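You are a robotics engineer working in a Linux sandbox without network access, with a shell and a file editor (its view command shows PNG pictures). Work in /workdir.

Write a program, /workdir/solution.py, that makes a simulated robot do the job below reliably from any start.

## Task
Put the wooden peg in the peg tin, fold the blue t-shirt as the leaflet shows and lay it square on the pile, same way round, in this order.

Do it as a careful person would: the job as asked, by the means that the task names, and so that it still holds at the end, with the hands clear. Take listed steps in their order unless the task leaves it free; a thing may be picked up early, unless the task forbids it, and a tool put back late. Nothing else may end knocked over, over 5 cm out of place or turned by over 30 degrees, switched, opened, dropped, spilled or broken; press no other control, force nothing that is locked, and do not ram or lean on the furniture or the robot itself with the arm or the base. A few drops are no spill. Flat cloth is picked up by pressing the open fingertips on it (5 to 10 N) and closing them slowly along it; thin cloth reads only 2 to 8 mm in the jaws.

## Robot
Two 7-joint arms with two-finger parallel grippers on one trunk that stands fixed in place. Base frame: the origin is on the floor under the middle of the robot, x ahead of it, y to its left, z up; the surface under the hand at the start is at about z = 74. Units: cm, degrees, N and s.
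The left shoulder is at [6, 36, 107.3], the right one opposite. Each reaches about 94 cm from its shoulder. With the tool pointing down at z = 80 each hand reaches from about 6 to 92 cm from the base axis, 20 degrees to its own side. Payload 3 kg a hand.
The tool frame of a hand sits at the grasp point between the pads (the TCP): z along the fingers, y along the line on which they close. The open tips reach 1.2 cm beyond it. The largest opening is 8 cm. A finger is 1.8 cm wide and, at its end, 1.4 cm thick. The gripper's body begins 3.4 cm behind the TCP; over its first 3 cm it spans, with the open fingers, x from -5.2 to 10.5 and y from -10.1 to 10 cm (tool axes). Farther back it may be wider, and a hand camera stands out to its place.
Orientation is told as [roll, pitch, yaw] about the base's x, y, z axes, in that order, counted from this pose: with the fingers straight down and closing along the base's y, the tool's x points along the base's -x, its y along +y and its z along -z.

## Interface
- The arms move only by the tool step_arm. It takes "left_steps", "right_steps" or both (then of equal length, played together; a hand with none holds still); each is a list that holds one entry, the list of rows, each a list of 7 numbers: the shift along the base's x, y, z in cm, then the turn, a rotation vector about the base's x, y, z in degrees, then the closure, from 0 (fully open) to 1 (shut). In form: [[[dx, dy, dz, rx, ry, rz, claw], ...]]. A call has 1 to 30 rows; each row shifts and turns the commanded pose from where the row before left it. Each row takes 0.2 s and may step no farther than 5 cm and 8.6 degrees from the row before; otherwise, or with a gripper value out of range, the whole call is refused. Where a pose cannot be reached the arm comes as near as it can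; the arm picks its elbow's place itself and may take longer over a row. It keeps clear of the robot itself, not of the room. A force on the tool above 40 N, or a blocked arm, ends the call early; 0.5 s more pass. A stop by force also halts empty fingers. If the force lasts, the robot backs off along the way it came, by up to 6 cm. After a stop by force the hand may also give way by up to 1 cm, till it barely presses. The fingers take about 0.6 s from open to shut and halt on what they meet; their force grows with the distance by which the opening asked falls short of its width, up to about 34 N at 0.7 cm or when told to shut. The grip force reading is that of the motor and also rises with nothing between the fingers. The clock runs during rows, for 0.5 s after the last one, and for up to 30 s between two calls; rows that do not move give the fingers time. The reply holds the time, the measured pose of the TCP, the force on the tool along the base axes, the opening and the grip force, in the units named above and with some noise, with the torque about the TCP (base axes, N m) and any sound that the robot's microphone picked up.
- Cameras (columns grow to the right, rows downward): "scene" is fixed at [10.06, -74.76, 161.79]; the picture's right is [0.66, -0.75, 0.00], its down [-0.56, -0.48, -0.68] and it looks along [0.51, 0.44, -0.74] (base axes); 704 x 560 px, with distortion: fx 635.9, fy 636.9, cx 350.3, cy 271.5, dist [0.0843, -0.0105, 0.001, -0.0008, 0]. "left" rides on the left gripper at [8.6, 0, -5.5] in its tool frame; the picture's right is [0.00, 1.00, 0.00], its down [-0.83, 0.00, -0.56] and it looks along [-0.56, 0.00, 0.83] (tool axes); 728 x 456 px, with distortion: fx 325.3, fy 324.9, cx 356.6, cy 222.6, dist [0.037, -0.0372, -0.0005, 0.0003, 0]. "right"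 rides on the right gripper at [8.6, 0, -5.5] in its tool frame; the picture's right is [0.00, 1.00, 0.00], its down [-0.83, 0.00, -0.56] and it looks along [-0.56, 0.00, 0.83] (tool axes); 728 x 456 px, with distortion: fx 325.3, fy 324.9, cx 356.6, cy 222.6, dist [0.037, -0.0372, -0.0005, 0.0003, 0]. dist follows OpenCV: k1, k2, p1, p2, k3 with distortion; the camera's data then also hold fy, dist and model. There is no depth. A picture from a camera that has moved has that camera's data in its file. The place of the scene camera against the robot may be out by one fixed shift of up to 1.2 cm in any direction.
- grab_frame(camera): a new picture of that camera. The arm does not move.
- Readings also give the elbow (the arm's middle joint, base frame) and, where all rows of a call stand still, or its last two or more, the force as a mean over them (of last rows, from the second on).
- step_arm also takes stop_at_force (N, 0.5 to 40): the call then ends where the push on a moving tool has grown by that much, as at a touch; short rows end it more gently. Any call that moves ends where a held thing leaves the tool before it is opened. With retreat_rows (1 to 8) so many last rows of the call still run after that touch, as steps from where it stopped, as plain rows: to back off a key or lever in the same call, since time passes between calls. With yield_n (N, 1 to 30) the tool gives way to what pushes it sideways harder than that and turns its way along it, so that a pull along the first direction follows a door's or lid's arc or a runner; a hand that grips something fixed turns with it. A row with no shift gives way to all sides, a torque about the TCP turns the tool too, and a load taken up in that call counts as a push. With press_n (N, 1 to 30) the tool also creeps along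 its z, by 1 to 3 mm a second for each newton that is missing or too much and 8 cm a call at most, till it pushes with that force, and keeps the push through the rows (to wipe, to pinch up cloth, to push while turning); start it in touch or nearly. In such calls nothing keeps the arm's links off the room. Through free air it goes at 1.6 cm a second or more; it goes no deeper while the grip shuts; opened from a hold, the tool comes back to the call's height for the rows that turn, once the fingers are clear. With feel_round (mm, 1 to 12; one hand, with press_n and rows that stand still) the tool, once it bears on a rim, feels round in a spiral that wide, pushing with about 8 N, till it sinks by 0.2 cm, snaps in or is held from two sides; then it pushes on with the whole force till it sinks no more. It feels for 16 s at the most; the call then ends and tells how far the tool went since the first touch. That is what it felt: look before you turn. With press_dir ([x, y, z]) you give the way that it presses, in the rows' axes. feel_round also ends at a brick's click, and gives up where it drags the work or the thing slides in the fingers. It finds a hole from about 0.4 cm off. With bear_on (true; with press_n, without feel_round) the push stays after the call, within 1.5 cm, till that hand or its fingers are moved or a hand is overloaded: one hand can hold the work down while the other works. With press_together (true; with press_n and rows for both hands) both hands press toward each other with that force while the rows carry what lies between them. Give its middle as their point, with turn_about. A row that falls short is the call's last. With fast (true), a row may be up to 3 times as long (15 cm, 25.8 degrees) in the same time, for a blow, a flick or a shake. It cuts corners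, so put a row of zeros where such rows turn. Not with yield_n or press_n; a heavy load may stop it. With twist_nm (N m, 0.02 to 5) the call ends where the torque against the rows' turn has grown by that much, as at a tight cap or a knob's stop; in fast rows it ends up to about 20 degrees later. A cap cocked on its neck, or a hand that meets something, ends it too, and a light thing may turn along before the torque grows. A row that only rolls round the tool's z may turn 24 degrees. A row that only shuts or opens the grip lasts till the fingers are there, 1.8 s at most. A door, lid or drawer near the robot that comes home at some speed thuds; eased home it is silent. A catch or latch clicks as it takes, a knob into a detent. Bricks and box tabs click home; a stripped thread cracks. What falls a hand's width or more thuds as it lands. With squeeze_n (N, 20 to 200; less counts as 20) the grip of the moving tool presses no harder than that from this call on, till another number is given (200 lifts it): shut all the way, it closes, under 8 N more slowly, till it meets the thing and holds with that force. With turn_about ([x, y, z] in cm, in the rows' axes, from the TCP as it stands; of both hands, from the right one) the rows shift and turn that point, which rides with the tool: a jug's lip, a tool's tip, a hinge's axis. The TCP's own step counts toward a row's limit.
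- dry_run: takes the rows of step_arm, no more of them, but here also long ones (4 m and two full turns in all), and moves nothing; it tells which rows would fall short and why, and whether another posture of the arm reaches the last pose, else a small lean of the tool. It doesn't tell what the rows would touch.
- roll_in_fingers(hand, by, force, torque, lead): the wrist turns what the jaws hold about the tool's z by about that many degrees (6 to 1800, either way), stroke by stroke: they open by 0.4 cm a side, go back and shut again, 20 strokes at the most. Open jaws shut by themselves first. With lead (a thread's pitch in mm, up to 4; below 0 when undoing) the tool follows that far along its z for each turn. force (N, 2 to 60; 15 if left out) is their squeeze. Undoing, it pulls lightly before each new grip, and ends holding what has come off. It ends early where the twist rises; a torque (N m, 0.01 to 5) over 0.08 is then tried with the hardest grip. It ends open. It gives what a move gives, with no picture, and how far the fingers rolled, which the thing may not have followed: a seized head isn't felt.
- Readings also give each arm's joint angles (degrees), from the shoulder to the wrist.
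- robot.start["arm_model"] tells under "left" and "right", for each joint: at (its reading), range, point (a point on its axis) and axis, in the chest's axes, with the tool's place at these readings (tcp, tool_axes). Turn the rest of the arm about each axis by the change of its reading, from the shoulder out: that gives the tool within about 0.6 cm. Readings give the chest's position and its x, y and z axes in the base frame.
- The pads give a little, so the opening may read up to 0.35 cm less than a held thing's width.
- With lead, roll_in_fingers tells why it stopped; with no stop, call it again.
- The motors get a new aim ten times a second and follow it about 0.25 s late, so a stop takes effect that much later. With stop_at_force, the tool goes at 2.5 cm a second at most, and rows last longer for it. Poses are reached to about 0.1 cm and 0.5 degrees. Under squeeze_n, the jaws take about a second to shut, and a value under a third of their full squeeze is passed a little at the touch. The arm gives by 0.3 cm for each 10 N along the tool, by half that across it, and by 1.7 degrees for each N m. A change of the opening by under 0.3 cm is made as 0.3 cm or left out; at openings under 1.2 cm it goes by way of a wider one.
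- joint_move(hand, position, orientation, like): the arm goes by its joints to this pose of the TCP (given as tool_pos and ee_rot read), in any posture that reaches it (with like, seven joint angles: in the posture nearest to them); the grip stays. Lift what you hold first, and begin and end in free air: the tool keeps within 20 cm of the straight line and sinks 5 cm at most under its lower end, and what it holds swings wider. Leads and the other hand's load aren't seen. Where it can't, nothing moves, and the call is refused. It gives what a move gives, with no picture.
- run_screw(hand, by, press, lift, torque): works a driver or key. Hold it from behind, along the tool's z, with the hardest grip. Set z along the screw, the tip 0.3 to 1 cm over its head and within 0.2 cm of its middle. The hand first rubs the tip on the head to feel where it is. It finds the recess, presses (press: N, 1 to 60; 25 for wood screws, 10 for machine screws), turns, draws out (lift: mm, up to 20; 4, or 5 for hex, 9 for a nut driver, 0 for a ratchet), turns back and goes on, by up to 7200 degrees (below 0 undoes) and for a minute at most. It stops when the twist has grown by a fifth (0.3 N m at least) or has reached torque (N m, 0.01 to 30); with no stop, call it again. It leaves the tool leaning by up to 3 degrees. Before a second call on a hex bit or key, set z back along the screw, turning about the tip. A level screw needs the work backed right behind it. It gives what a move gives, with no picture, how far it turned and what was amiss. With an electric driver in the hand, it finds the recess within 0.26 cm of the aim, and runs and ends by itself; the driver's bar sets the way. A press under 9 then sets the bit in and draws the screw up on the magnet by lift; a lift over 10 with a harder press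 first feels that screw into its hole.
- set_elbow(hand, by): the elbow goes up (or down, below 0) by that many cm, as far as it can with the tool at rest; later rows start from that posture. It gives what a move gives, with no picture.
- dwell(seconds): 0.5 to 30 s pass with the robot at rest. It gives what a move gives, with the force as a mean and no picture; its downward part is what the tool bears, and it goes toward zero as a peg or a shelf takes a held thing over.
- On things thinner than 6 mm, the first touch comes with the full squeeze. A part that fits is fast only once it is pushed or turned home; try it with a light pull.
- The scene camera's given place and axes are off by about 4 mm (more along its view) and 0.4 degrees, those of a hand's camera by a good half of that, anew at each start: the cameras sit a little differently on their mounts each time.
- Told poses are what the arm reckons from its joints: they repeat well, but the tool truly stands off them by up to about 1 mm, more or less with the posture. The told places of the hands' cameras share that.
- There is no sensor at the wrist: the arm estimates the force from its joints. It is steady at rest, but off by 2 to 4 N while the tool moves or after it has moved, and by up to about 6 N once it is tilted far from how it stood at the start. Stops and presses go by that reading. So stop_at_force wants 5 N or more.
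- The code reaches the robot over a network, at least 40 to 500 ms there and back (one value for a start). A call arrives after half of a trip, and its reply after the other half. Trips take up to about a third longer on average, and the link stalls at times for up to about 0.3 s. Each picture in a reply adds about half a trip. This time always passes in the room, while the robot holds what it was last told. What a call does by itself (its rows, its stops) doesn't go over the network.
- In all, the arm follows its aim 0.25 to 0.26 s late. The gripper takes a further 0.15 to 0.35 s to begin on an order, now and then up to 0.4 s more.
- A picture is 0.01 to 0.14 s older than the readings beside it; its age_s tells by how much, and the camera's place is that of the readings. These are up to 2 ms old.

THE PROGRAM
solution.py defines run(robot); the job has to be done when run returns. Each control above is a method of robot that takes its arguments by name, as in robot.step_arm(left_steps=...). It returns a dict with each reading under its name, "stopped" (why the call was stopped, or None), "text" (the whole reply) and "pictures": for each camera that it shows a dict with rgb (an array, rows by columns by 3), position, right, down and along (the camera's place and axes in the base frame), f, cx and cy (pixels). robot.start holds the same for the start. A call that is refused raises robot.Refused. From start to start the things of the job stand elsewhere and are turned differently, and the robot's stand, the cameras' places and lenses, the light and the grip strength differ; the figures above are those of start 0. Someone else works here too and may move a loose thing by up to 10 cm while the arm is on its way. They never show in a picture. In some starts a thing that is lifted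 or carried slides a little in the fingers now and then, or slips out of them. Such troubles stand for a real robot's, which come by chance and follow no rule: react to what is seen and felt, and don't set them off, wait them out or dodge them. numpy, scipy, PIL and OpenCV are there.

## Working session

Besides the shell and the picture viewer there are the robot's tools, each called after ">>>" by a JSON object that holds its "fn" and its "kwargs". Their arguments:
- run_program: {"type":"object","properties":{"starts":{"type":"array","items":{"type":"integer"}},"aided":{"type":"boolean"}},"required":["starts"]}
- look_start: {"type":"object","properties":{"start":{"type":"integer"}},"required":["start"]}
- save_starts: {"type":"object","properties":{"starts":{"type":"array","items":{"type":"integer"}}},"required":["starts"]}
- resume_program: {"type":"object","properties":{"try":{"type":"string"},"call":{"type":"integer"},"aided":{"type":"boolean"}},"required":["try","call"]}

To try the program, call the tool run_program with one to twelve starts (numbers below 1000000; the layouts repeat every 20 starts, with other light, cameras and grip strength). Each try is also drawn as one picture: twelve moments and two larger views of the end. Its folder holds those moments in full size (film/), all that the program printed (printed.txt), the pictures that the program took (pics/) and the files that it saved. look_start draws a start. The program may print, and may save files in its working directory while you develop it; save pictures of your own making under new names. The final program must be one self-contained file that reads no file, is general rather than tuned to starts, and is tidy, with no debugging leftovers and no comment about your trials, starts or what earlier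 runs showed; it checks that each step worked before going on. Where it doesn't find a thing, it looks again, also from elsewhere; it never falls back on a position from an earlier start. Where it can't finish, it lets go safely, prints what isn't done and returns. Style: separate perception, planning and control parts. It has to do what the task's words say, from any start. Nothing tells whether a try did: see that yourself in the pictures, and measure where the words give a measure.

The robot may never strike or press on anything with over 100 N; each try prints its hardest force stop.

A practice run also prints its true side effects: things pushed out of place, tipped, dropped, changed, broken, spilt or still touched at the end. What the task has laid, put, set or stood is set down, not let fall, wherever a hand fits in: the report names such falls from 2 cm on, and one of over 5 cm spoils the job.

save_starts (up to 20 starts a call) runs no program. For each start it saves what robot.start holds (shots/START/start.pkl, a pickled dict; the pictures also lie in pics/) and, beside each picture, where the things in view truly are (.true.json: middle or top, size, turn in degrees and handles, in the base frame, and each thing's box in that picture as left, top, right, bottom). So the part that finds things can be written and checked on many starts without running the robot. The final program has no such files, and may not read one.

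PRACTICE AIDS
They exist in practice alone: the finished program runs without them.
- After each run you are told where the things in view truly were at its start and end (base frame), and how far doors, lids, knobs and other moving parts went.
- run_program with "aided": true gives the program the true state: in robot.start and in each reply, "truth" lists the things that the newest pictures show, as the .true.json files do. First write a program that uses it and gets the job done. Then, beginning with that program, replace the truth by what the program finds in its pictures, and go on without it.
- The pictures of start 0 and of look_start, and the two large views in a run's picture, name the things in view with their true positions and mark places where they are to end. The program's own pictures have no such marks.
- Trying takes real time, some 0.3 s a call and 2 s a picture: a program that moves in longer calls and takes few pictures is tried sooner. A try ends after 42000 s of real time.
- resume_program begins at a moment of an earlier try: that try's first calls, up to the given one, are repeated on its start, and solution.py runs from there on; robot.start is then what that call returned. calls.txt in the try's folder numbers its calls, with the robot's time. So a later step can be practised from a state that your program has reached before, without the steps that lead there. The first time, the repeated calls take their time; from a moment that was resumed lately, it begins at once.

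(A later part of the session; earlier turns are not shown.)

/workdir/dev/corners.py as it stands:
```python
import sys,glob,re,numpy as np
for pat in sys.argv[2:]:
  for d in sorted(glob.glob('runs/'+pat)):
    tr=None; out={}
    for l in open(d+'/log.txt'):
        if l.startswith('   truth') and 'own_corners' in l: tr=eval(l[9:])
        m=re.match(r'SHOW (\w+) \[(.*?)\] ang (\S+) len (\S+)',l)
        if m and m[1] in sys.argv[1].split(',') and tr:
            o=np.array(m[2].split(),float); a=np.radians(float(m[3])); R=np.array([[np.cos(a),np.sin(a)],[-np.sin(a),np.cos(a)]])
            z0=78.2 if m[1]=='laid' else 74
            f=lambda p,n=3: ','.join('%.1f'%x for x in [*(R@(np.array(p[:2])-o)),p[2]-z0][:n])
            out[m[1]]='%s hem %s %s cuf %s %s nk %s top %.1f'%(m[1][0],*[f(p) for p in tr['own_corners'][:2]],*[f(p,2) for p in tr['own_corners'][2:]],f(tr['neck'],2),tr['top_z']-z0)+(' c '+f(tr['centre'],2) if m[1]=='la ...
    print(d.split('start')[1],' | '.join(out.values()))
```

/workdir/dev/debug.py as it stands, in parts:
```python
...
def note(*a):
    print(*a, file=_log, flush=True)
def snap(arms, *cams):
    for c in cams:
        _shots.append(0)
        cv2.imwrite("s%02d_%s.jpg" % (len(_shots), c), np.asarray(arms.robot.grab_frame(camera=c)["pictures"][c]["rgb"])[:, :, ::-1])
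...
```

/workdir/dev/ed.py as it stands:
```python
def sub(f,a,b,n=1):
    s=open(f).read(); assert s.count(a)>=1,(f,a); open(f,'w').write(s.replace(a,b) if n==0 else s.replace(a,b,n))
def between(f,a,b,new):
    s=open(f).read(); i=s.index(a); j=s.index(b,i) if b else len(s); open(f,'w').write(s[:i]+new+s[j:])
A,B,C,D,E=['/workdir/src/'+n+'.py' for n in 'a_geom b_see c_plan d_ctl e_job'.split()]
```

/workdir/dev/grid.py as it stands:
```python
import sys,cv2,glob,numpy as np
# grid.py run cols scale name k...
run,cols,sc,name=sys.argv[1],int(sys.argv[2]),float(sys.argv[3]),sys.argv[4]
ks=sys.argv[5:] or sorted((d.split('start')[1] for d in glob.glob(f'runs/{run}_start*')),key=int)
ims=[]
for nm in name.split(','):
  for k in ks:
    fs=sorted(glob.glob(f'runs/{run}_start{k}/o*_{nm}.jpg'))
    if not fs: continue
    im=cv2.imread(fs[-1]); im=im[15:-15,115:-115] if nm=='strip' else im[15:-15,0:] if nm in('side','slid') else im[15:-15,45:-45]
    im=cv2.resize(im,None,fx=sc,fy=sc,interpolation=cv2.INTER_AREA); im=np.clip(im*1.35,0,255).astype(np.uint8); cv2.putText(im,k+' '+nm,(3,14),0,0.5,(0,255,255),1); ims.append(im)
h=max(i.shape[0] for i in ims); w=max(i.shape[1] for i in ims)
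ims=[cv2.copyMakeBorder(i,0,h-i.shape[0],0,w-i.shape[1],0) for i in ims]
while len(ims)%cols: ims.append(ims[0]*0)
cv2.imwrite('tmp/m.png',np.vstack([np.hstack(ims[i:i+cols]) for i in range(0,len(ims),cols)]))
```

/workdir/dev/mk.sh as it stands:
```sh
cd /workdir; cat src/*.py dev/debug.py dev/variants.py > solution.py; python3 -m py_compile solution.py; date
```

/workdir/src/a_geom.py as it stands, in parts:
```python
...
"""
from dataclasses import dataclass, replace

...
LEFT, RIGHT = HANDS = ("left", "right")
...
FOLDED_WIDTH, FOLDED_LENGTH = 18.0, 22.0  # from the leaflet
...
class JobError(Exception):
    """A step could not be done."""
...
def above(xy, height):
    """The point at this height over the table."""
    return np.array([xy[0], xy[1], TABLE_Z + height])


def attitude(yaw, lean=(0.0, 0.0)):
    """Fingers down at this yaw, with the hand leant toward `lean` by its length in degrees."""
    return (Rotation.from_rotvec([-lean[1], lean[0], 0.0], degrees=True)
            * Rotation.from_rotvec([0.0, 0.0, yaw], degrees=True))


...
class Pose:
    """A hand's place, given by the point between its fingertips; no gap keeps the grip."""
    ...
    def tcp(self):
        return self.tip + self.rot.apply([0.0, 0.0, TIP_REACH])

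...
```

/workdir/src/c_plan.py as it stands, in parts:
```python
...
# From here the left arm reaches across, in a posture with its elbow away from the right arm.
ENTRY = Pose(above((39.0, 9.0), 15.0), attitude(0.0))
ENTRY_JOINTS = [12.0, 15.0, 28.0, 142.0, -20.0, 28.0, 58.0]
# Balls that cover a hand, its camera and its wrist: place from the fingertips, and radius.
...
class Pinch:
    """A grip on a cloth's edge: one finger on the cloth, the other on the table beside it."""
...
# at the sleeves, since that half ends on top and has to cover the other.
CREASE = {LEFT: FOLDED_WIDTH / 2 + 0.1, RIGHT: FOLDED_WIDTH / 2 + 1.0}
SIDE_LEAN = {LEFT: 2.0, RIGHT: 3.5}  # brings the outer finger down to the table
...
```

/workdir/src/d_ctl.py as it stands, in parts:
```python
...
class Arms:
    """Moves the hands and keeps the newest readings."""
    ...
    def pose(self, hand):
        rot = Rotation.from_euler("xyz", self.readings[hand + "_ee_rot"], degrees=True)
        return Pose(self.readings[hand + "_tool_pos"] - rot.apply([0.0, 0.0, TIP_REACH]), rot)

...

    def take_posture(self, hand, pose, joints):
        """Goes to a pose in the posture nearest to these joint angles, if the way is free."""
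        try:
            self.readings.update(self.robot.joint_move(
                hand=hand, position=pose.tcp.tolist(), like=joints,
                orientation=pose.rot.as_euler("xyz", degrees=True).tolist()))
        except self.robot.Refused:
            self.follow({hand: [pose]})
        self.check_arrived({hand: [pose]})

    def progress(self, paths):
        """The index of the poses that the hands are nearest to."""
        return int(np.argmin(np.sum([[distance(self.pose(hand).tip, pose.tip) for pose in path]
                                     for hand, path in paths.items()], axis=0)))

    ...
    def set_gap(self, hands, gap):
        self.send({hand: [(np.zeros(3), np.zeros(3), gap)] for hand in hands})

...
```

>>> {"fn": "run_program", "kwargs": {"starts": [179,177,166,164,0,2,5,7,10,11,14,15], "aided": true}}

```text
start 179: the program ran to its end; ended at 277 s after 120 calls; force stops 0; side effects: none; picture: runs/022_start179/film.png
truly, at the start (base frame, cm): wooden peg middle [44.0, -0.5, 74.8], turned -68.0 degrees; peg tin middle [33.9, 17.1, 76.5], turned -100.0 degrees; blue t-shirt middle [48.2, -24.4, 74.2], its own corners (two of the hem, then the upper outer ends) [[26.2, -42.5, 74.2], [24.0, -9.3, 74.2], [58.0, 1.6, 74.3], [61.3, -48.8, 74.3]], the middle of its top edge [68.4, -23.0, 74.2], 100% lying open; folded blue t-shirt middle [45.5, -66.7, 77.1], turned -75.0 degrees; folded blue t-shirt middle [46.5, -65.5, 75.0], turned -77.0 degrees
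truly, at the end (base frame, cm): wooden peg middle [33.8, 16.9, 77.4], turned 146.0 degrees; peg tin middle [33.9, 17.1, 76.5], turned -100.0 degrees; blue t-shirt middle [44.4, -66.3, 79.3], its own corners (two of the hem, then the upper outer ends) [[52.9, -59.2, 78.6], [55.5, -68.6, 78.7], [45.5, -60.7, 79.7], [47.6, -72.6, 79.1]], the middle of its top edge [55.7, -62.6, 78.3], 28% lying open; folded blue t-shirt middle [45.4, -66.2, 77.1], turned -78.0 degrees; folded blue t-shirt middle [46.6, -65.5, 75.0], turned -78.0 degrees; t-shirt leaflet middle [84.2, -54.6, 87.3], turned -86.0 degrees
Done: the peg is in its tin and the folded t-shirt lies on the pile.

start 177: the program ran to its end; ended at 268 s after 111 calls; force stops 0; side effects: none; picture: runs/022_start177/film.png
truly, at the start (base frame, cm): wooden peg middle [47.3, 24.0, 74.8], turned -23.0 degrees; peg tin middle [58.8, 26.2, 76.5], turned 62.0 degrees; blue t-shirt middle [47.1, -10.4, 74.2], its own corners (two of the hem, then the upper outer ends) [[25.5, -29.1, 74.2], [22.6, 4.1, 74.2], [56.3, 15.7, 74.3], [60.8, -34.5, 74.3]], the middle of its top edge [67.3, -8.6, 74.2], 100% lying open
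truly, at the end (base frame, cm): wooden peg middle [58.9, 26.0, 77.5], turned 170.0 degrees; peg tin middle [58.9, 26.7, 76.5], turned 62.0 degrees; blue t-shirt middle [39.4, -57.9, 79.3], its own corners (two of the hem, then the upper outer ends) [[47.8, -49.9, 78.8], [50.4, -60.8, 78.6], [42.1, -51.7, 79.6], [44.4, -61.7, 79.4]], the middle of its top edge [50.4, -55.9, 78.3], 28% lying open; folded blue t-shirt middle [39.7, -57.8, 77.1], turned -78.0 degrees; folded blue t-shirt middle [40.8, -57.3, 75.0], turned -79.0 degrees; t-shirt leaflet middle [81.5, -54.4, 87.3], turned -101.0 degrees
Done: the peg is in its tin and the folded t-shirt lies on the pile.

start 166: the program ran to its end; ended at 292 s after 120 calls; force stops 0; side effects: none; picture: runs/022_start166/film.png
truly, at the start (base frame, cm): wooden peg middle [36.1, 10.7, 74.8], turned -107.0 degrees; peg tin middle [53.6, 19.1, 76.5], turned -21.0 degrees; blue t-shirt middle [49.2, -14.4, 74.2], its own corners (two of the hem, then the upper outer ends) [[28.5, -34.0, 74.2], [24.1, -1.0, 74.2], [57.2, 12.1, 74.3], [63.9, -37.9, 74.3]], the middle of its top edge [69.3, -11.7, 74.2], 100% lying open; t-shirt leaflet middle [77.6, -64.9, 87.3], turned -81.0 degrees; folded blue t-shirt middle [45.1, -65.3, 77.1], turned -75.0 degrees
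truly, at the end (base frame, cm): wooden peg middle [53.9, 19.2, 77.4], turned 160.0 degrees; peg tin middle [53.7, 19.4, 76.5], turned -22.0 degrees; blue t-shirt middle [43.8, -65.2, 79.4], its own corners (two of the hem, then the upper outer ends) [[53.1, -58.1, 79.2], [55.6, -66.6, 78.9], [44.3, -58.2, 79.1], [47.4, -67.9, 80.0]], the middle of its top edge [54.5, -61.9, 78.9], 27% lying open; folded blue t-shirt middle [44.7, -65.2, 77.1], turned -78.0 degrees; folded blue t-shirt middle [45.9, -64.5, 75.0], turned -78.0 degrees; t-shirt leaflet middle [77.6, -64.9, 87.3], turned -81.0 degrees
Done: the peg is in its tin and the folded t-shirt lies on the pile.

start 164: the program ran to its end; ended at 262 s after 142 calls; force stops 0; side effects: none; picture: runs/022_start164/film.png
truly, at the start (base frame, cm): wooden peg middle [31.1, 19.8, 74.8], turned 63.0 degrees; peg tin middle [41.5, 8.0, 76.5], turned 134.0 degrees; blue t-shirt middle [48.1, -18.1, 74.2], its own corners (two of the hem, then the upper outer ends) [[26.4, -36.6, 74.2], [23.7, -3.4, 74.2], [57.5, 7.9, 74.3], [61.6, -42.4, 74.3]], the middle of its top edge [68.3, -16.5, 74.2], 100% lying open; t-shirt leaflet middle [81.6, -50.6, 87.3], turned -92.0 degrees; folded blue t-shirt middle [40.0, -60.0, 77.1], turned -107.0 degrees
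truly, at the end (base frame, cm): wooden peg middle [41.5, 8.0, 77.3], turned -40.0 degrees; peg tin middle [41.5, 8.0, 76.5], turned 134.0 degrees; blue t-shirt middle [39.2, -59.3, 79.4], its own corners (two of the hem, then the upper outer ends) [[49.4, -57.7, 78.7], [46.8, -67.4, 78.6], [45.1, -54.7, 80.0], [42.2, -65.8, 79.3]], the middle of its top edge [50.0, -63.5, 77.8], 28% lying open; folded blue t-shirt middle [38.9, -59.5, 77.1], turned -109.0 degrees; folded blue t-shirt middle [39.5, -59.9, 75.0], turned -110.0 degrees
Done: the peg is in its tin and the folded t-shirt lies on the pile.

start 0: the program ran to its end; ended at 253 s after 111 calls; force stops 0; side effects: none; picture: runs/022_start0/film.png
truly, at the start (base frame, cm): wooden peg middle [58.9, 17.7, 74.8], turned 1.0 degrees; peg tin middle [49.2, 19.0, 76.5], turned 58.0 degrees; blue t-shirt middle [55.1, -14.4, 74.2], its own corners (two of the hem, then the upper outer ends) [[33.2, -32.7, 74.2], [30.8, 0.5, 74.2], [64.8, 11.6, 74.3], [68.4, -38.8, 74.3]], the middle of its top edge [75.3, -13.0, 74.2], 100% lying open; folded blue t-shirt middle [48.3, -51.1, 77.1], turned -99.0 degrees; folded blue t-shirt middle [49.2, -51.4, 75.0], turned -101.0 degrees
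truly, at the end (base frame, cm): wooden peg middle [49.6, 18.7, 77.3], turned -16.0 degrees; peg tin middle [49.2, 19.0, 76.5], turned 58.0 degrees; blue t-shirt middle [46.8, -50.4, 79.6], its own corners (two of the hem, then the upper outer ends) [[56.9, -49.1, 78.7], [54.8, -56.5, 79.7], [51.2, -45.0, 80.2], [48.5, -56.9, 80.6]], the middle of its top edge [58.8, -52.0, 78.3], 26% lying open; folded blue t-shirt middle [47.5, -50.7, 77.1], turned -101.0 degrees; folded blue t-shirt middle [48.3, -51.7, 75.0], turned -102.0 degrees; t-shirt leaflet middle [87.1, -52.2, 87.3], turned -93.0 degrees
Done: the peg is in its tin and the folded t-shirt lies on the pile.

start 2: the program ran to its end; ended at 277 s after 138 calls; force stops 0; side effects: none; picture: runs/022_start2/film.png
truly, at the start (base frame, cm): wooden peg middle [37.3, 8.0, 74.8], turned 110.0 degrees; peg tin middle [67.5, 10.2, 76.5], turned 12.0 degrees; blue t-shirt middle [48.5, -26.3, 74.2], its own corners (two of the hem, then the upper outer ends) [[25.7, -43.4, 74.2], [25.0, -10.1, 74.2], [59.5, -0.8, 74.3], [60.5, -51.3, 74.3]], the middle of its top edge [68.8, -25.9, 74.2], 100% lying open; t-shirt leaflet middle [80.7, -59.9, 87.3], turned -87.0 degrees; folded blue t-shirt middle [50.5, -66.4, 77.1], turned -109.0 degrees
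truly, at the end (base frame, cm): wooden peg middle [67.5, 10.3, 77.3], turned -24.0 degrees; peg tin middle [67.6, 10.3, 76.5], turned 11.0 degrees; blue t-shirt middle [49.2, -66.2, 79.3], its own corners (two of the hem, then the upper outer ends) [[60.6, -65.1, 78.7], [56.3, -75.8, 78.9], [54.0, -62.0, 80.5], [50.2, -73.1, 79.2]], the middle of its top edge [60.0, -70.1, 78.1], 29% lying open; folded blue t-shirt middle [49.4, -65.7, 77.1], turned -110.0 degrees; folded blue t-shirt middle [50.1, -66.1, 75.0], turned -112.0 degrees; t-shirt leaflet middle [80.7, -59.9, 87.3], turned -87.0 degrees
Done: the peg is in its tin and the folded t-shirt lies on the pile.

start 5: the program ran to its end; ended at 244 s after 120 calls; force stops 0; side effects: none; picture: runs/022_start5/film.png
truly, at the start (base frame, cm): wooden peg middle [41.2, 13.2, 74.8], turned -68.0 degrees; peg tin middle [59.4, 16.8, 76.5], turned 139.0 degrees; blue t-shirt middle [57.3, -21.4, 74.2], its own corners (two of the hem, then the upper outer ends) [[35.2, -39.4, 74.2], [33.2, -6.2, 74.2], [67.2, 4.5, 74.3], [70.4, -45.8, 74.3]], the middle of its top edge [77.5, -20.1, 74.2], 100% lying open
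truly, at the end (base frame, cm): peg tin middle [59.4, 16.9, 76.5], turned 139.0 degrees; blue t-shirt middle [47.1, -63.9, 79.3], its own corners (two of the hem, then the upper outer ends) [[57.7, -60.3, 78.8], [56.9, -70.0, 78.9], [50.5, -58.6, 80.0], [51.0, -69.9, 79.1]], the middle of its top edge [58.4, -63.7, 78.3], 27% lying open; folded blue t-shirt middle [47.4, -63.9, 77.1], turned -93.0 degrees; folded blue t-shirt middle [48.4, -64.4, 75.0], turned -94.0 degrees
Done: the peg is in its tin and the folded t-shirt lies on the pile.

start 7: the program ran to its end; ended at 293 s after 147 calls; force stops 0; side effects: none; picture: runs/022_start7/film.png
truly, at the start (base frame, cm): wooden peg middle [40.4, 10.1, 74.8], turned 101.0 degrees; peg tin middle [65.8, 18.1, 76.5], turned -130.0 degrees; blue t-shirt middle [47.9, -24.4, 74.2], its own corners (two of the hem, then the upper outer ends) [[26.7, -43.5, 74.2], [23.1, -10.4, 74.2], [56.6, 1.9, 74.3], [62.1, -48.3, 74.3]], the middle of its top edge [68.1, -22.2, 74.2], 100% lying open; folded blue t-shirt middle [53.2, -62.9, 77.1], turned -82.0 degrees
truly, at the end (base frame, cm): peg tin middle [65.8, 18.2, 76.5], turned -130.0 degrees; blue t-shirt middle [52.1, -62.5, 79.4], its own corners (two of the hem, then the upper outer ends) [[61.6, -56.3, 78.9], [62.6, -67.4, 78.6], [55.3, -56.1, 79.8], [56.9, -66.6, 79.9]], the middle of its top edge [63.2, -60.3, 78.3], 28% lying open; folded blue t-shirt middle [52.4, -62.8, 77.1], turned -85.0 degrees; folded blue t-shirt middle [53.6, -62.5, 75.0], turned -85.0 degrees; t-shirt leaflet middle [84.0, -53.4, 87.3], turned -91.0 degrees
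Done: the peg is in its tin and the folded t-shirt lies on the pile.

start 10: the program ran to its end; ended at 321 s after 129 calls; force stops 0; side effects: none; picture: runs/022_start10/film.png
truly, at the start (base frame, cm): wooden peg middle [63.0, 6.4, 74.8], turned -130.0 degrees; peg tin middle [41.6, 15.1, 76.5], turned 33.0 degrees; blue t-shirt middle [55.3, -26.3, 74.2], its own corners (two of the hem, then the upper outer ends) [[33.2, -44.3, 74.2], [31.2, -11.1, 74.2], [65.3, -0.5, 74.3], [68.3, -50.8, 74.3]], the middle of its top edge [75.6, -25.1, 74.2], 100% lying open
truly, at the end (base frame, cm): wooden peg middle [41.3, 14.8, 77.5], turned 148.0 degrees; peg tin middle [41.8, 15.4, 76.5], turned 33.0 degrees; blue t-shirt middle [56.1, -66.0, 79.4], its own corners (two of the hem, then the upper outer ends) [[66.5, -66.5, 78.7], [61.9, -75.3, 78.5], [62.1, -63.1, 79.8], [56.8, -72.7, 79.4]], the middle of its top edge [67.0, -70.5, 78.0], 28% lying open; folded blue t-shirt middle [56.3, -65.8, 77.1], turned -115.0 degrees; folded blue t-shirt middle [56.9, -65.8, 75.0], turned -117.0 degrees; t-shirt leaflet middle [88.6, -59.2, 87.3], turned -94.0 degrees
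Done: the peg is in its tin and the folded t-shirt lies on the pile.

start 11: the program ran to its end; ended at 292 s after 129 calls; force stops 0; side effects: none; picture: runs/022_start11/film.png
truly, at the start (base frame, cm): wooden peg middle [39.0, 12.1, 74.8], turned -69.0 degrees; peg tin middle [57.9, 12.7, 76.5], turned -174.0 degrees; blue t-shirt middle [49.8, -22.5, 74.2], its own corners (two of the hem, then the upper outer ends) [[27.4, -40.0, 74.2], [26.0, -6.8, 74.2], [60.2, 3.2, 74.3], [62.3, -47.2, 74.3]], the middle of its top edge [70.1, -21.6, 74.2], 100% lying open; folded blue t-shirt middle [52.8, -64.6, 77.1], turned -94.0 degrees
truly, at the end (base frame, cm): peg tin middle [57.9, 12.8, 76.5], turned -174.0 degrees; blue t-shirt middle [51.4, -64.2, 79.4], its own corners (two of the hem, then the upper outer ends) [[61.7, -61.5, 78.7], [61.3, -71.4, 78.9], [55.3, -58.4, 79.4], [54.6, -69.8, 80.5]], the middle of its top edge [62.6, -64.9, 78.3], 27% lying open; folded blue t-shirt middle [51.7, -64.3, 77.1], turned -97.0 degrees; folded blue t-shirt middle [52.6, -65.1, 75.0], turned -98.0 degrees; t-shirt leaflet middle [83.6, -52.1, 87.3], turned -92.0 degrees
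Done: the peg is in its tin and the folded t-shirt lies on the pile.

start 14: the program ran to its end; ended at 249 s after 111 calls; force stops 0; side effects: none; picture: runs/022_start14/film.png
truly, at the start (base frame, cm): wooden peg middle [50.1, 22.2, 74.8], turned 172.0 degrees; peg tin middle [41.1, 20.1, 76.5], turned 55.0 degrees; blue t-shirt middle [58.6, -14.6, 74.2], its own corners (two of the hem, then the upper outer ends) [[37.0, -33.2, 74.2], [34.1, 0.0, 74.2], [67.9, 11.5, 74.3], [72.2, -38.8, 74.3]], the middle of its top edge [78.8, -12.9, 74.2], 100% lying open
truly, at the end (base frame, cm): blue t-shirt middle [54.7, -57.0, 79.3], its own corners (two of the hem, then the upper outer ends) [[62.9, -50.6, 78.6], [65.4, -59.2, 78.8], [57.6, -50.5, 79.7], [60.4, -60.6, 79.1]], the middle of its top edge [65.9, -55.0, 77.8], 28% lying open; folded blue t-shirt middle [54.1, -57.2, 77.1], turned -78.0 degrees; folded blue t-shirt middle [55.3, -56.6, 75.0], turned -78.0 degrees; t-shirt leaflet middle [91.5, -52.5, 87.3], turned -83.0 degrees
Done: the peg is in its tin and the folded t-shirt lies on the pile.

start 15: the program ran to its end; ended at 226 s after 111 calls; force stops 0; side effects: none; picture: runs/022_start15/film.png
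truly, at the start (base frame, cm): wooden peg middle [33.9, 16.9, 74.8], turned 93.0 degrees; peg tin middle [42.7, 26.7, 76.5], turned 179.0 degrees; blue t-shirt middle [50.1, -19.4, 74.2], its own corners (two of the hem, then the upper outer ends) [[28.2, -37.7, 74.2], [25.8, -4.5, 74.2], [59.8, 6.6, 74.3], [63.4, -43.8, 74.3]], the middle of its top edge [70.3, -18.0, 74.2], 100% lying open
truly, at the end (base frame, cm): blue t-shirt middle [49.9, -61.7, 79.3], its own corners (two of the hem, then the upper outer ends) [[60.3, -59.5, 78.9], [59.2, -68.6, 78.7], [54.2, -56.8, 79.8], [52.0, -67.9, 79.4]], the middle of its top edge [61.3, -63.3, 78.3], 27% lying open; folded blue t-shirt middle [50.6, -61.9, 77.1], turned -100.0 degrees; folded blue t-shirt middle [51.5, -62.9, 75.0], turned -101.0 degrees; t-shirt leaflet middle [80.5, -60.8, 87.3], turned -85.0 degrees
Done: the peg is in its tin and the folded t-shirt lies on the pile.
```

```bash
cd /workdir; grep -c -E "ERROR|TAKE FAILED|SLIP|LAY BACK|out of reach" runs/022_*/log.txt | grep -v ":0"; cat runs/022_*/log.txt | grep posture | sort | uniq -c | sort -rn | head -4; grep -c "take_posture/follow" runs/022_*/log.txt | grep -v ":0"; python3 dev/corners.py laid '022_*' | cut -c1-150; python3 dev/grid.py 022 6 0.6 end
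```

```text
runs/022_start11/log.txt:1
     10 posture [ 30.  -3.  10. 151.   1.  32.  39.] None
      5 posture [ 30.  -3.   9. 151.   1.  32.  39.] None
      4 posture [ 34.  -3.   6. 151.   0.  32.  39.] None
      4 posture [ 29.  -3.  11. 151.   1.  32.  39.] None
0 l hem 20.2,3.0,0.5 19.3,-4.6,1.5 cuf 13.9,6.3 13.1,-5.9 nk 22.5,0.4 top 3.7 c 10.4,0.2
10 l hem 20.0,3.8,0.5 19.4,-6.1,0.3 cuf 14.7,5.2 13.8,-5.7 nk 22.2,0.3 top 2.9 c 10.4,0.0
11 l hem 20.5,3.8,0.5 21.3,-6.1,0.7 cuf 13.9,6.2 14.4,-5.2 nk 21.8,0.5 top 3.0 c 10.6,-0.1
14 l hem 20.3,4.2,0.4 20.7,-4.7,0.6 cuf 15.2,5.6 15.5,-4.8 nk 22.1,-0.8 top 2.9 c 10.8,0.0
15 l hem 20.6,3.6,0.7 20.9,-5.5,0.5 cuf 14.2,5.4 13.6,-6.0 nk 22.1,-0.0 top 3.1 c 10.6,-0.2
164 l hem 20.3,4.9,0.5 20.6,-5.2,0.4 cuf 15.3,6.4 15.7,-5.0 nk 22.5,-0.6 top 3.4 c 10.9,0.2
166 l hem 20.8,4.4,1.0 21.0,-4.4,0.7 cuf 12.3,6.7 12.7,-3.6 nk 21.1,0.3 top 3.2 c 9.9,0.0
177 l hem 20.4,6.3,0.6 20.8,-4.9,0.4 cuf 14.5,5.8 14.6,-4.5 nk 21.8,-0.1 top 3.0 c 10.5,0.2
179 l hem 20.3,4.2,0.4 20.2,-5.6,0.5 cuf 12.7,4.8 11.4,-7.2 nk 21.9,0.2 top 3.1 c 10.1,-0.3
2 l hem 20.9,5.1,0.5 20.7,-6.5,0.7 cuf 13.8,5.7 14.0,-6.0 nk 22.2,0.2 top 3.0 c 10.7,0.1
5 l hem 21.2,3.7,0.6 20.6,-6.0,0.7 cuf 13.8,5.2 14.6,-6.1 nk 21.9,0.3 top 3.1 c 10.7,-0.1
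7 l hem 20.9,5.0,0.7 20.3,-6.2,0.4 cuf 14.6,6.1 14.8,-4.6 nk 21.9,0.7 top 2.9 c 10.6,0.2
```

View /workdir/tmp/m.png

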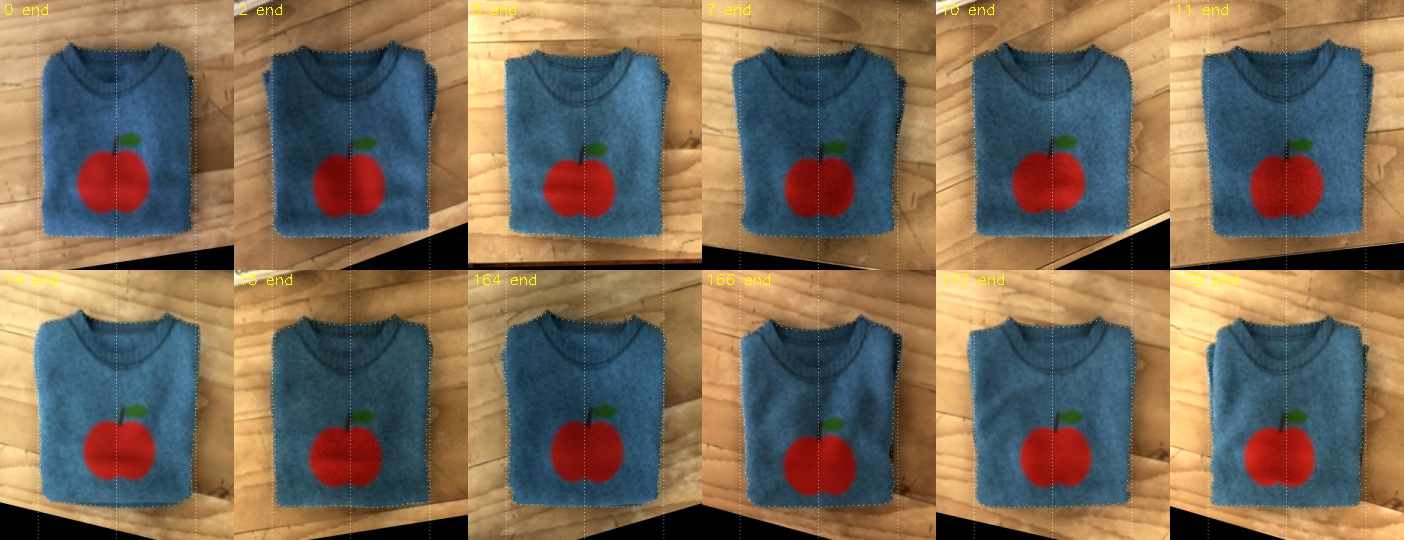

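```bash
cd /workdir; grep -E "ERROR|TAKE FAILED|SLIP|LAY BACK|out of reach" runs/022_start11/log.txt | cut -c1-250; cat > dev/side.py <<'X'
import sys,glob,cv2,numpy as np
ims=[]
for d in sorted(glob.glob('runs/'+sys.argv[1]+'_*'),key=lambda s:int(s.split('start')[1])):
    fs=sorted(glob.glob(d+'/s*_scene.jpg')) or sorted(glob.glob(d+'/film/11_*'))
    if not fs: continue
    im=cv2.imread(fs[-1]); f=im.astype(int)
    m=(f[...,0]>f[...,2]+5).astype(np.uint8); m[:im.shape[0]//2]=0
    n,lab,st,c=cv2.connectedComponentsWithStats(m); k=1+np.argmax(st[1:,4]); x,y=c[k]
    r=int(im.shape[1]*0.19)
    o=cv2.resize(cv2.getRectSubPix(im,(2*r,int(1.7*r)),(x,y)),(380,323),interpolation=cv2.INTER_CUBIC)
    o=(255*(o/255)**0.7).astype(np.uint8)
    cv2.putText(o,d.split('start')[1],(5,20),0,0.7,(0,0,0),2); ims.append(o)
while len(ims)%4: ims.append(ims[0]*0)
cv2.imwrite('tmp/m.png',np.vstack([np.hstack(ims[i:i+4]) for i in range(0,len(ims),4)]))
X
python3 dev/side.py 022; for r in runs/022_*; do echo -n "${r#*start} "; grep -E "SHOW (hem|end)" $r/log.txt | cut -d']' -f2 | sed 's/ a0.*//; s/ang [-0-9.]* //' | tr '\n' '|'; echo; done
```

```text
ERROR in find_peg the peg can't be seen
0  len 21.77 left 8.97..8.64 right -8.98..-8.61 ext 9.3 9.0| len 22.67 left 8.69..8.90 right -8.68..-8.90 ext 8.9 9.0|
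10  len 21.40 left 9.26..8.85 right -9.36..-8.73 ext 9.2 9.5| len 22.64 left 8.79..9.56 right -8.79..-9.48 ext 9.5 9.4|
11  len 21.64 left 9.16..9.21 right -9.15..-9.23 ext 9.3 9.3| len 22.98 left 8.40..10.41 right -8.42..-10.51 ext 10.0 10.2|
14  len 21.45 left 9.04..8.71 right -8.99..-8.77 ext 9.1 9.3| len 23.06 left 8.65..10.02 right -8.64..-10.00 ext 9.8 9.7|
15  len 21.45 left 9.20..8.74 right -9.25..-8.67 ext 9.2 9.2| len 22.34 left 8.74..9.44 right -8.68..-9.55 ext 9.3 9.5|
164  len 21.47 left 8.61..8.90 right -8.66..-8.84 ext 9.1 9.1| len 22.90 left 8.61..9.77 right -8.57..-9.80 ext 9.8 9.5|
166  len 21.38 left 9.01..8.58 right -9.05..-8.53 ext 9.0 9.3| len 22.38 left 8.31..9.44 right -8.31..-9.49 ext 9.2 9.6|
177  len 21.29 left 9.35..8.59 right -9.34..-8.59 ext 9.3 9.3| len 22.10 left 8.66..10.12 right -8.68..-10.06 ext 10.0 9.8|
179  len 21.32 left 9.37..8.62 right -9.33..-8.72 ext 9.2 9.3| len 22.24 left 8.53..9.51 right -8.49..-9.51 ext 9.4 9.5|
2  len 21.64 left 9.48..9.15 right -9.46..-9.20 ext 9.4 9.4| len 22.88 left 8.59..10.32 right -8.63..-10.25 ext 10.4 10.1|
5  len 21.13 left 9.30..8.71 right -9.34..-8.64 ext 9.3 9.2| len 22.06 left 8.58..9.62 right -8.53..-9.71 ext 9.4 9.8|
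7  len 21.42 left 9.20..8.67 right -9.20..-8.71 ext 9.2 9.4| len 22.38 left 8.14..10.54 right -8.22..-10.50 ext 10.2 10.1|
```

View /workdir/tmp/m.png

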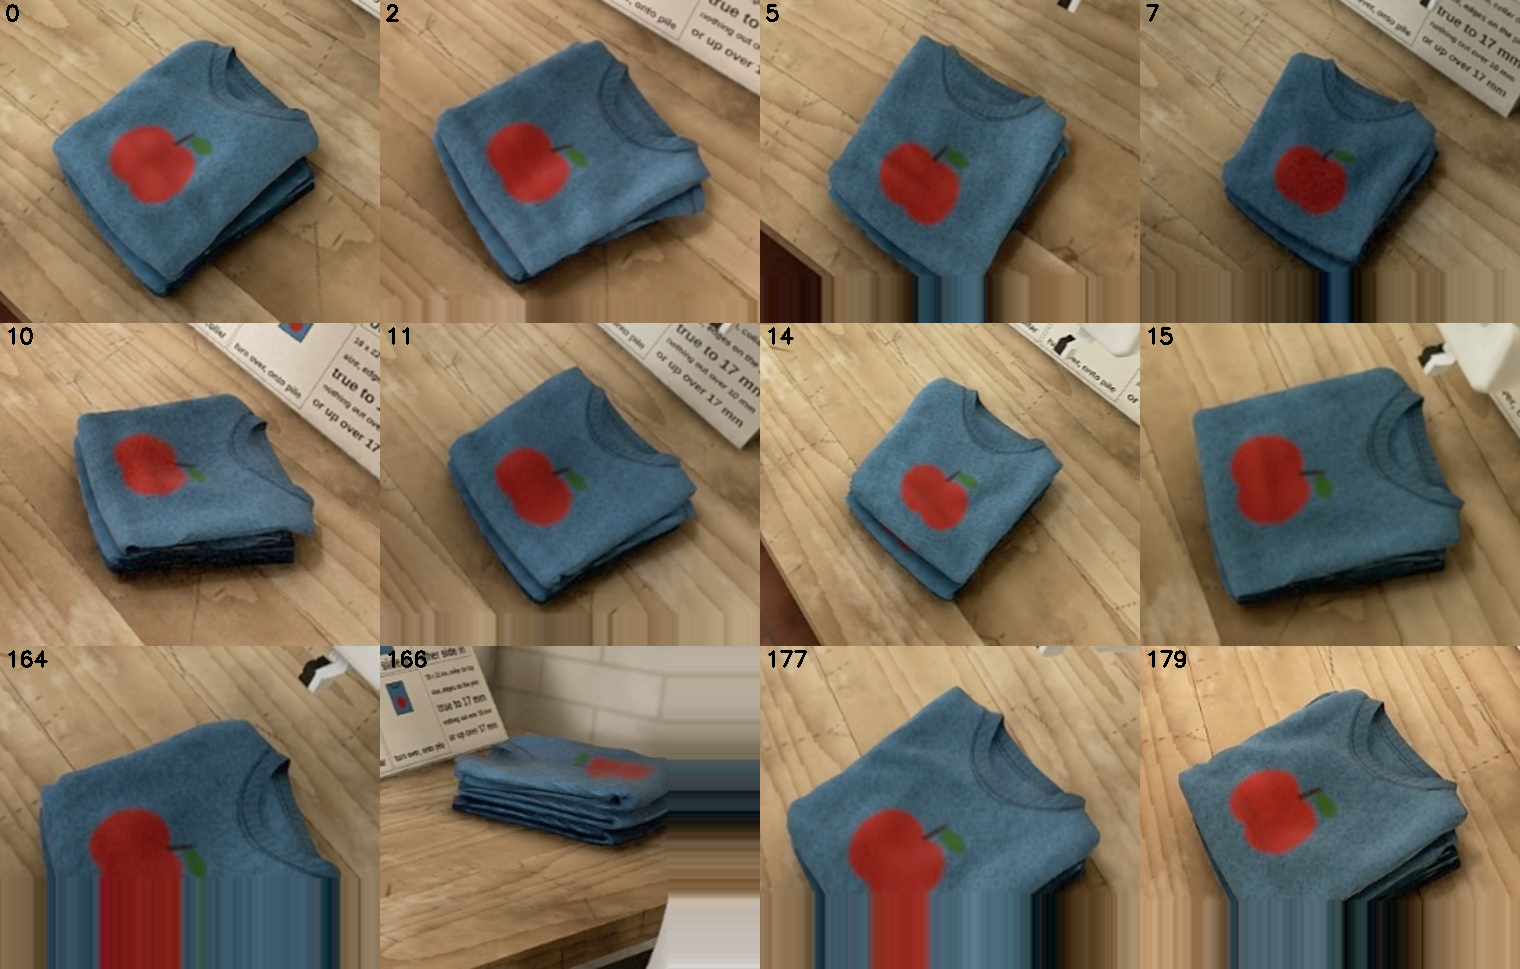

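```bash
cd /workdir; (cd dev; python3 - <<'X'
from ed import *
sub(C,'CREASE = {LEFT: FOLDED_WIDTH / 2 + 0.1, RIGHT: FOLDED_WIDTH / 2 + 1.0}','CREASE = {LEFT: FOLDED_WIDTH / 2 - 0.15, RIGHT: FOLDED_WIDTH / 2 + 0.8}')
sub(C,'ENTRY = Pose(above((39.0, 9.0), 15.0), attitude(0.0))','ENTRY = Pose(above((47.0, 13.0), 14.0), attitude(0.0))')
sub(C,'[12.0, 15.0, 28.0, 142.0, -20.0, 28.0, 58.0]','[15.0, 10.0, 15.0, 140.0, -5.0, 32.0, 35.0]')
between(D,'    def take_posture(','    def progress(','''    def take_posture(self, hand, pose, joints):
        """Goes to a pose in the posture nearest to these joint angles, if the way is free."""
        with suppress(self.robot.Refused):
            self.readings.update(self.robot.joint_move(
                hand=hand, position=pose.tcp.tolist(), like=joints,
                orientation=pose.rot.as_euler("xyz", degrees=True).tolist()))

''')
sub(A,'from dataclasses','from contextlib import suppress\nfrom dataclasses')
X
); cat > dev/variants.py <<'X'
FAIL = []
VARIANTS = {19: dict(FAIL=["hold0.4"]), 1: dict(FAIL=["hold1.2"]), 3: dict(FAIL=["hold2.4"]), 8: dict(FAIL=["edge0.2", "edge0.6", "edge1.2"]),
            9: dict(FAIL=["slipfold_sideright"]), 12: dict(FAIL=["slipfold_hemleft"]), 13: dict(FAIL=["sliplay_packet_on_pileleft"]), 16: dict(FAIL=["slipfold_sideleft"]),
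            18: dict(FAIL=["stoplay_packet_on_pile"])}
def _due(k):
    if k in FAIL: FAIL.remove(k); note("FAKED", k); return True
_hh = Pinch.has_hold
Pinch.has_hold = lambda s, g: _hh(s, g) and not _due("hold%.1f" % s.thickness)
_ceo = cloth_edge_offset
cloth_edge_offset = lambda p, q, o, h: None if _due("edge%.1f" % h) else _ceo(p, q, o, h)
_carry = Arms.carry
def _c(self, paths, step=4.8):
    for f in traceback.extract_stack():
        if _due("stop" + f.name):
            _carry(self, paths, step); raise JobError("faked")
        for h in paths:
            if _due("slip" + f.name + h):
                _carry(self, {k: p[:len(p) // 3 + 1] for k, p in paths.items()}, step)
                self.set_gap((h,), 2.0); self.set_gap((h,), 0.0); snap(self, "scene"); return False
    return _carry(self, paths, step)
Arms.carry = _c
X
sh dev/mk.sh
```

```text
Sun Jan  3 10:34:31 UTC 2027
```

>>> {"fn": "run_program", "kwargs": {"starts": [179,161,163,168,169,112,173,176,178], "aided": true}}

```text
start 179: the program ran to its end; ended at 317 s after 142 calls; force stops 0; side effects: none; picture: runs/023_start179/film.png
truly, at the start (base frame, cm): wooden peg middle [44.0, -0.5, 74.8], turned -68.0 degrees; peg tin middle [33.9, 17.1, 76.5], turned -100.0 degrees; blue t-shirt middle [48.2, -24.4, 74.2], its own corners (two of the hem, then the upper outer ends) [[26.2, -42.5, 74.2], [24.0, -9.3, 74.2], [58.0, 1.6, 74.3], [61.3, -48.8, 74.3]], the middle of its top edge [68.4, -23.0, 74.2], 100% lying open; folded blue t-shirt middle [45.5, -66.7, 77.1], turned -75.0 degrees; folded blue t-shirt middle [46.5, -65.5, 75.0], turned -77.0 degrees
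truly, at the end (base frame, cm): wooden peg middle [33.8, 17.0, 77.4], turned 145.0 degrees; peg tin middle [33.9, 17.2, 76.5], turned -100.0 degrees; blue t-shirt middle [44.5, -67.3, 79.4], its own corners (two of the hem, then the upper outer ends) [[54.2, -61.9, 78.8], [55.8, -70.8, 78.9], [45.5, -60.5, 79.7], [48.7, -74.2, 79.3]], the middle of its top edge [55.6, -65.2, 78.4], 26% lying open; folded blue t-shirt middle [44.5, -66.4, 77.1], turned -77.0 degrees; folded blue t-shirt middle [45.7, -65.8, 75.0], turned -78.0 degrees; t-shirt leaflet middle [84.2, -54.6, 87.3], turned -86.0 degrees
Done: the peg is in its tin and the folded t-shirt lies on the pile.

start 161: the program ran to its end; ended at 262 s after 110 calls; force stops 0; side effects: sr pile was pushed out of place; picture: runs/023_start161/film.png
truly, at the start (base frame, cm): wooden peg middle [31.2, 8.4, 74.8], turned -30.0 degrees; peg tin middle [68.1, 12.4, 76.5], turned 160.0 degrees; blue t-shirt middle [46.6, -19.9, 74.2], its own corners (two of the hem, then the upper outer ends) [[24.5, -38.0, 74.2], [22.5, -4.8, 74.2], [56.5, 5.9, 74.3], [59.6, -44.4, 74.3]], the middle of its top edge [66.9, -18.7, 74.2], 100% lying open; folded blue t-shirt middle [51.8, -62.7, 77.1], turned -69.0 degrees; folded blue t-shirt middle [52.6, -61.8, 75.0], turned -72.0 degrees; t-shirt leaflet middle [79.9, -60.6, 87.3], turned -88.0 degrees
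truly, at the end (base frame, cm): wooden peg middle [67.8, 12.5, 77.3], turned -20.0 degrees; peg tin middle [68.1, 12.4, 76.5], turned 160.0 degrees; blue t-shirt middle [33.8, -20.5, 76.4], its own corners (two of the hem, then the upper outer ends) [[31.7, -16.7, 74.1], [34.7, -25.6, 74.1], [33.7, -15.1, 75.5], [35.2, -25.0, 74.8]], the middle of its top edge [34.3, -20.3, 74.2], 17% lying open; folded blue t-shirt middle [44.6, -41.6, 77.1], turned -74.0 degrees; folded blue t-shirt middle [45.6, -41.3, 75.0], turned -74.0 degrees
Stopped: faked. Not done: shirt on the pile, pile back in its place, shirt square on the pile.

start 163: the program ran to its end; ended at 243 s after 120 calls; force stops 0; side effects: none; picture: runs/023_start163/film.png
truly, at the start (base frame, cm): wooden peg middle [43.9, 12.0, 74.8], turned 90.0 degrees; peg tin middle [54.6, 20.2, 76.5], turned -119.0 degrees; blue t-shirt middle [48.0, -20.4, 74.2], its own corners (two of the hem, then the upper outer ends) [[25.0, -37.3, 74.2], [24.7, -4.0, 74.2], [59.2, 5.0, 74.3], [59.8, -45.5, 74.3]], the middle of its top edge [68.3, -20.2, 74.2], 100% lying open
truly, at the end (base frame, cm): peg tin middle [54.6, 20.3, 76.5], turned -119.0 degrees; blue t-shirt middle [47.3, -61.1, 79.3], its own corners (two of the hem, then the upper outer ends) [[56.6, -55.3, 78.8], [58.7, -63.3, 78.6], [49.3, -54.4, 80.3], [50.8, -67.7, 79.3]], the middle of its top edge [58.7, -58.9, 78.3], 26% lying open; folded blue t-shirt middle [48.1, -60.8, 77.1], turned -79.0 degrees; folded blue t-shirt middle [49.3, -60.3, 75.0], turned -79.0 degrees; t-shirt leaflet middle [77.1, -66.0, 87.3], turned -87.0 degrees
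Done: the peg is in its tin and the folded t-shirt lies on the pile.

start 168: the program ran to its end; ended at 269 s after 134 calls; force stops 0; side effects: none; picture: runs/023_start168/film.png
truly, at the start (base frame, cm): wooden peg middle [33.5, 1.8, 74.8], turned 20.0 degrees; peg tin middle [68.3, 11.5, 76.5], turned -154.0 degrees; blue t-shirt middle [52.1, -24.7, 74.2], its own corners (two of the hem, then the upper outer ends) [[29.8, -42.3, 74.2], [28.2, -9.1, 74.2], [62.4, 1.1, 74.3], [64.7, -49.3, 74.3]], the middle of its top edge [72.4, -23.7, 74.2], 100% lying open; folded blue t-shirt middle [47.4, -64.2, 77.1], turned -69.0 degrees; folded blue t-shirt middle [48.3, -63.3, 75.0], turned -72.0 degrees
truly, at the end (base frame, cm): wooden peg middle [68.4, 11.5, 77.3], turned -16.0 degrees; peg tin middle [68.3, 11.5, 76.5], turned -154.0 degrees; blue t-shirt middle [46.2, -64.1, 79.5], its own corners (two of the hem, then the upper outer ends) [[53.9, -56.8, 79.1], [56.2, -65.6, 78.6], [47.9, -56.9, 80.5], [51.7, -68.5, 79.7]], the middle of its top edge [57.0, -60.0, 78.3], 27% lying open; folded blue t-shirt middle [47.2, -63.8, 77.1], turned -72.0 degrees; folded blue t-shirt middle [48.3, -63.5, 75.0], turned -73.0 degrees; t-shirt leaflet middle [82.9, -69.7, 87.3], turned -83.0 degrees
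Done: the peg is in its tin and the folded t-shirt lies on the pile.

start 169: the program ran to its end; ended at 248 s after 120 calls; force stops 0; side effects: none; picture: runs/023_start169/film.png
truly, at the start (base frame, cm): wooden peg middle [36.3, -3.6, 74.8], turned -163.0 degrees; peg tin middle [64.4, 6.1, 76.5], turned 36.0 degrees; blue t-shirt middle [54.1, -30.9, 74.2], its own corners (two of the hem, then the upper outer ends) [[32.8, -49.9, 74.2], [29.4, -16.8, 74.2], [62.9, -4.7, 74.3], [68.1, -54.9, 74.3]], the middle of its top edge [74.3, -28.9, 74.2], 100% lying open; folded blue t-shirt middle [45.5, -68.8, 77.1], turned -121.0 degrees; folded blue t-shirt middle [46.4, -68.5, 75.0], turned -124.0 degrees
truly, at the end (base frame, cm): wooden peg middle [64.4, 5.9, 77.4], turned 153.0 degrees; peg tin middle [64.4, 6.1, 76.5], turned 36.0 degrees; blue t-shirt middle [44.3, -68.4, 79.4], its own corners (two of the hem, then the upper outer ends) [[54.4, -69.9, 78.6], [49.9, -76.8, 78.8], [50.9, -66.3, 80.7], [45.3, -75.8, 79.8]], the middle of its top edge [53.1, -75.5, 77.6], 28% lying open; folded blue t-shirt middle [43.9, -67.9, 77.1], turned -124.0 degrees; folded blue t-shirt middle [44.3, -68.0, 75.0], turned -124.0 degrees; t-shirt leaflet middle [82.5, -74.3, 87.3], turned -93.0 degrees
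Done: the peg is in its tin and the folded t-shirt lies on the pile.

start 112: the program ran to its end; ended at 260 s after 129 calls; force stops 0; side effects: none; picture: runs/023_start112/film.png
truly, at the start (base frame, cm): wooden peg middle [50.8, 20.5, 74.8], turned -100.0 degrees; peg tin middle [48.4, 11.3, 76.5], turned -138.0 degrees; blue t-shirt middle [50.1, -19.4, 74.2], its own corners (two of the hem, then the upper outer ends) [[28.2, -37.7, 74.2], [25.8, -4.5, 74.2], [59.8, 6.6, 74.3], [63.4, -43.8, 74.3]], the middle of its top edge [70.3, -18.0, 74.2], 100% lying open; t-shirt leaflet middle [82.6, -49.5, 87.3], turned -86.0 degrees; folded blue t-shirt middle [51.7, -59.1, 77.1], turned -80.0 degrees
truly, at the end (base frame, cm): wooden peg middle [48.4, 11.0, 77.5], turned 147.0 degrees; peg tin middle [48.6, 11.7, 76.5], turned -138.0 degrees; blue t-shirt middle [50.5, -59.0, 79.5], its own corners (two of the hem, then the upper outer ends) [[58.9, -52.7, 78.6], [60.2, -61.9, 78.6], [52.7, -52.7, 80.6], [54.6, -64.6, 80.9]], the middle of its top edge [62.2, -56.4, 77.9], 27% lying open; folded blue t-shirt middle [50.7, -58.8, 77.1], turned -83.0 degrees; folded blue t-shirt middle [51.9, -58.4, 75.0], turned -83.0 degrees; t-shirt leaflet middle [82.6, -49.5, 87.3], turned -86.0 degrees
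Done: the peg is in its tin and the folded t-shirt lies on the pile.

start 173: the program ran to its end; ended at 286 s after 129 calls; force stops 0; side effects: none; picture: runs/023_start173/film.png
truly, at the start (base frame, cm): wooden peg middle [55.0, 8.1, 74.8], turned 0.0 degrees; peg tin middle [66.2, 23.1, 76.5], turned 12.0 degrees; blue t-shirt middle [60.1, -24.4, 74.2], its own corners (two of the hem, then the upper outer ends) [[38.2, -42.7, 74.2], [35.8, -9.5, 74.2], [69.8, 1.6, 74.3], [73.4, -48.8, 74.3]], the middle of its top edge [80.3, -23.0, 74.2], 100% lying open
truly, at the end (base frame, cm): wooden peg middle [66.2, 23.0, 77.4], turned -21.0 degrees; peg tin middle [66.2, 23.1, 76.5], turned 12.0 degrees; blue t-shirt middle [59.1, -66.4, 79.2], its own corners (two of the hem, then the upper outer ends) [[65.7, -58.0, 78.7], [70.6, -66.9, 78.9], [60.2, -60.0, 79.9], [66.0, -69.5, 79.2]], the middle of its top edge [69.0, -60.6, 78.0], 29% lying open; folded blue t-shirt middle [59.0, -66.5, 77.1], turned -64.0 degrees; folded blue t-shirt middle [60.0, -66.6, 75.0], turned -65.0 degrees; t-shirt leaflet middle [93.4, -56.5, 87.3], turned -85.0 degrees
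Done: the peg is in its tin and the folded t-shirt lies on the pile.

start 176: the program ran to its end; ended at 265 s after 134 calls; force stops 1, the hardest at 40 N; side effects: none; picture: runs/023_start176/film.png
truly, at the start (base frame, cm): wooden peg middle [45.5, 19.9, 74.8], turned 160.0 degrees; peg tin middle [57.4, 2.2, 76.5], turned 166.0 degrees; blue t-shirt middle [62.9, -25.6, 74.2], its own corners (two of the hem, then the upper outer ends) [[40.3, -43.0, 74.2], [39.2, -9.7, 74.2], [73.6, 0.1, 74.3], [75.2, -50.4, 74.3]], the middle of its top edge [83.2, -24.9, 74.2], 100% lying open
truly, at the end (base frame, cm): wooden peg middle [57.4, 2.2, 77.3], turned -32.0 degrees; peg tin middle [57.4, 2.2, 76.5], turned 165.0 degrees; blue t-shirt middle [54.9, -65.8, 79.4], its own corners (two of the hem, then the upper outer ends) [[65.3, -64.8, 78.6], [63.6, -71.2, 78.9], [59.9, -60.8, 80.4], [57.4, -72.2, 79.8]], the middle of its top edge [66.0, -68.7, 78.1], 27% lying open; folded blue t-shirt middle [55.0, -65.3, 77.1], turned -103.0 degrees; folded blue t-shirt middle [55.8, -66.1, 75.0], turned -104.0 degrees; t-shirt leaflet middle [91.1, -70.4, 87.3], turned -97.0 degrees
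Done: the peg is in its tin and the folded t-shirt lies on the pile.

start 178: the program ran to its end; ended at 251 s after 120 calls; force stops 0; side effects: none; picture: runs/023_start178/film.png
truly, at the start (base frame, cm): wooden peg middle [30.7, 26.1, 74.8], turned 29.0 degrees; peg tin middle [52.2, 19.8, 76.5], turned 130.0 degrees; blue t-shirt middle [49.4, -16.1, 74.2], its own corners (two of the hem, then the upper outer ends) [[27.0, -33.7, 74.2], [25.6, -0.4, 74.2], [59.8, 9.6, 74.3], [62.0, -40.8, 74.3]], the middle of its top edge [69.7, -15.2, 74.2], 100% lying open; t-shirt leaflet middle [78.7, -56.1, 87.3], turned -90.0 degrees
truly, at the end (base frame, cm): wooden peg middle [52.2, 20.0, 77.3], turned -17.0 degrees; peg tin middle [52.3, 20.0, 76.5], turned 130.0 degrees; blue t-shirt middle [41.5, -51.4, 79.5], its own corners (two of the hem, then the upper outer ends) [[51.9, -49.0, 78.8], [50.2, -58.5, 78.6], [47.1, -47.7, 80.2], [44.7, -57.9, 80.4]], the middle of its top edge [52.5, -52.6, 78.3], 27% lying open; folded blue t-shirt middle [42.3, -52.2, 77.1], turned -105.0 degrees; folded blue t-shirt middle [43.0, -53.0, 75.0], turned -105.0 degrees; t-shirt leaflet middle [78.7, -56.1, 87.3], turned -90.0 degrees
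Done: the peg is in its tin and the folded t-shirt lies on the pile.
```

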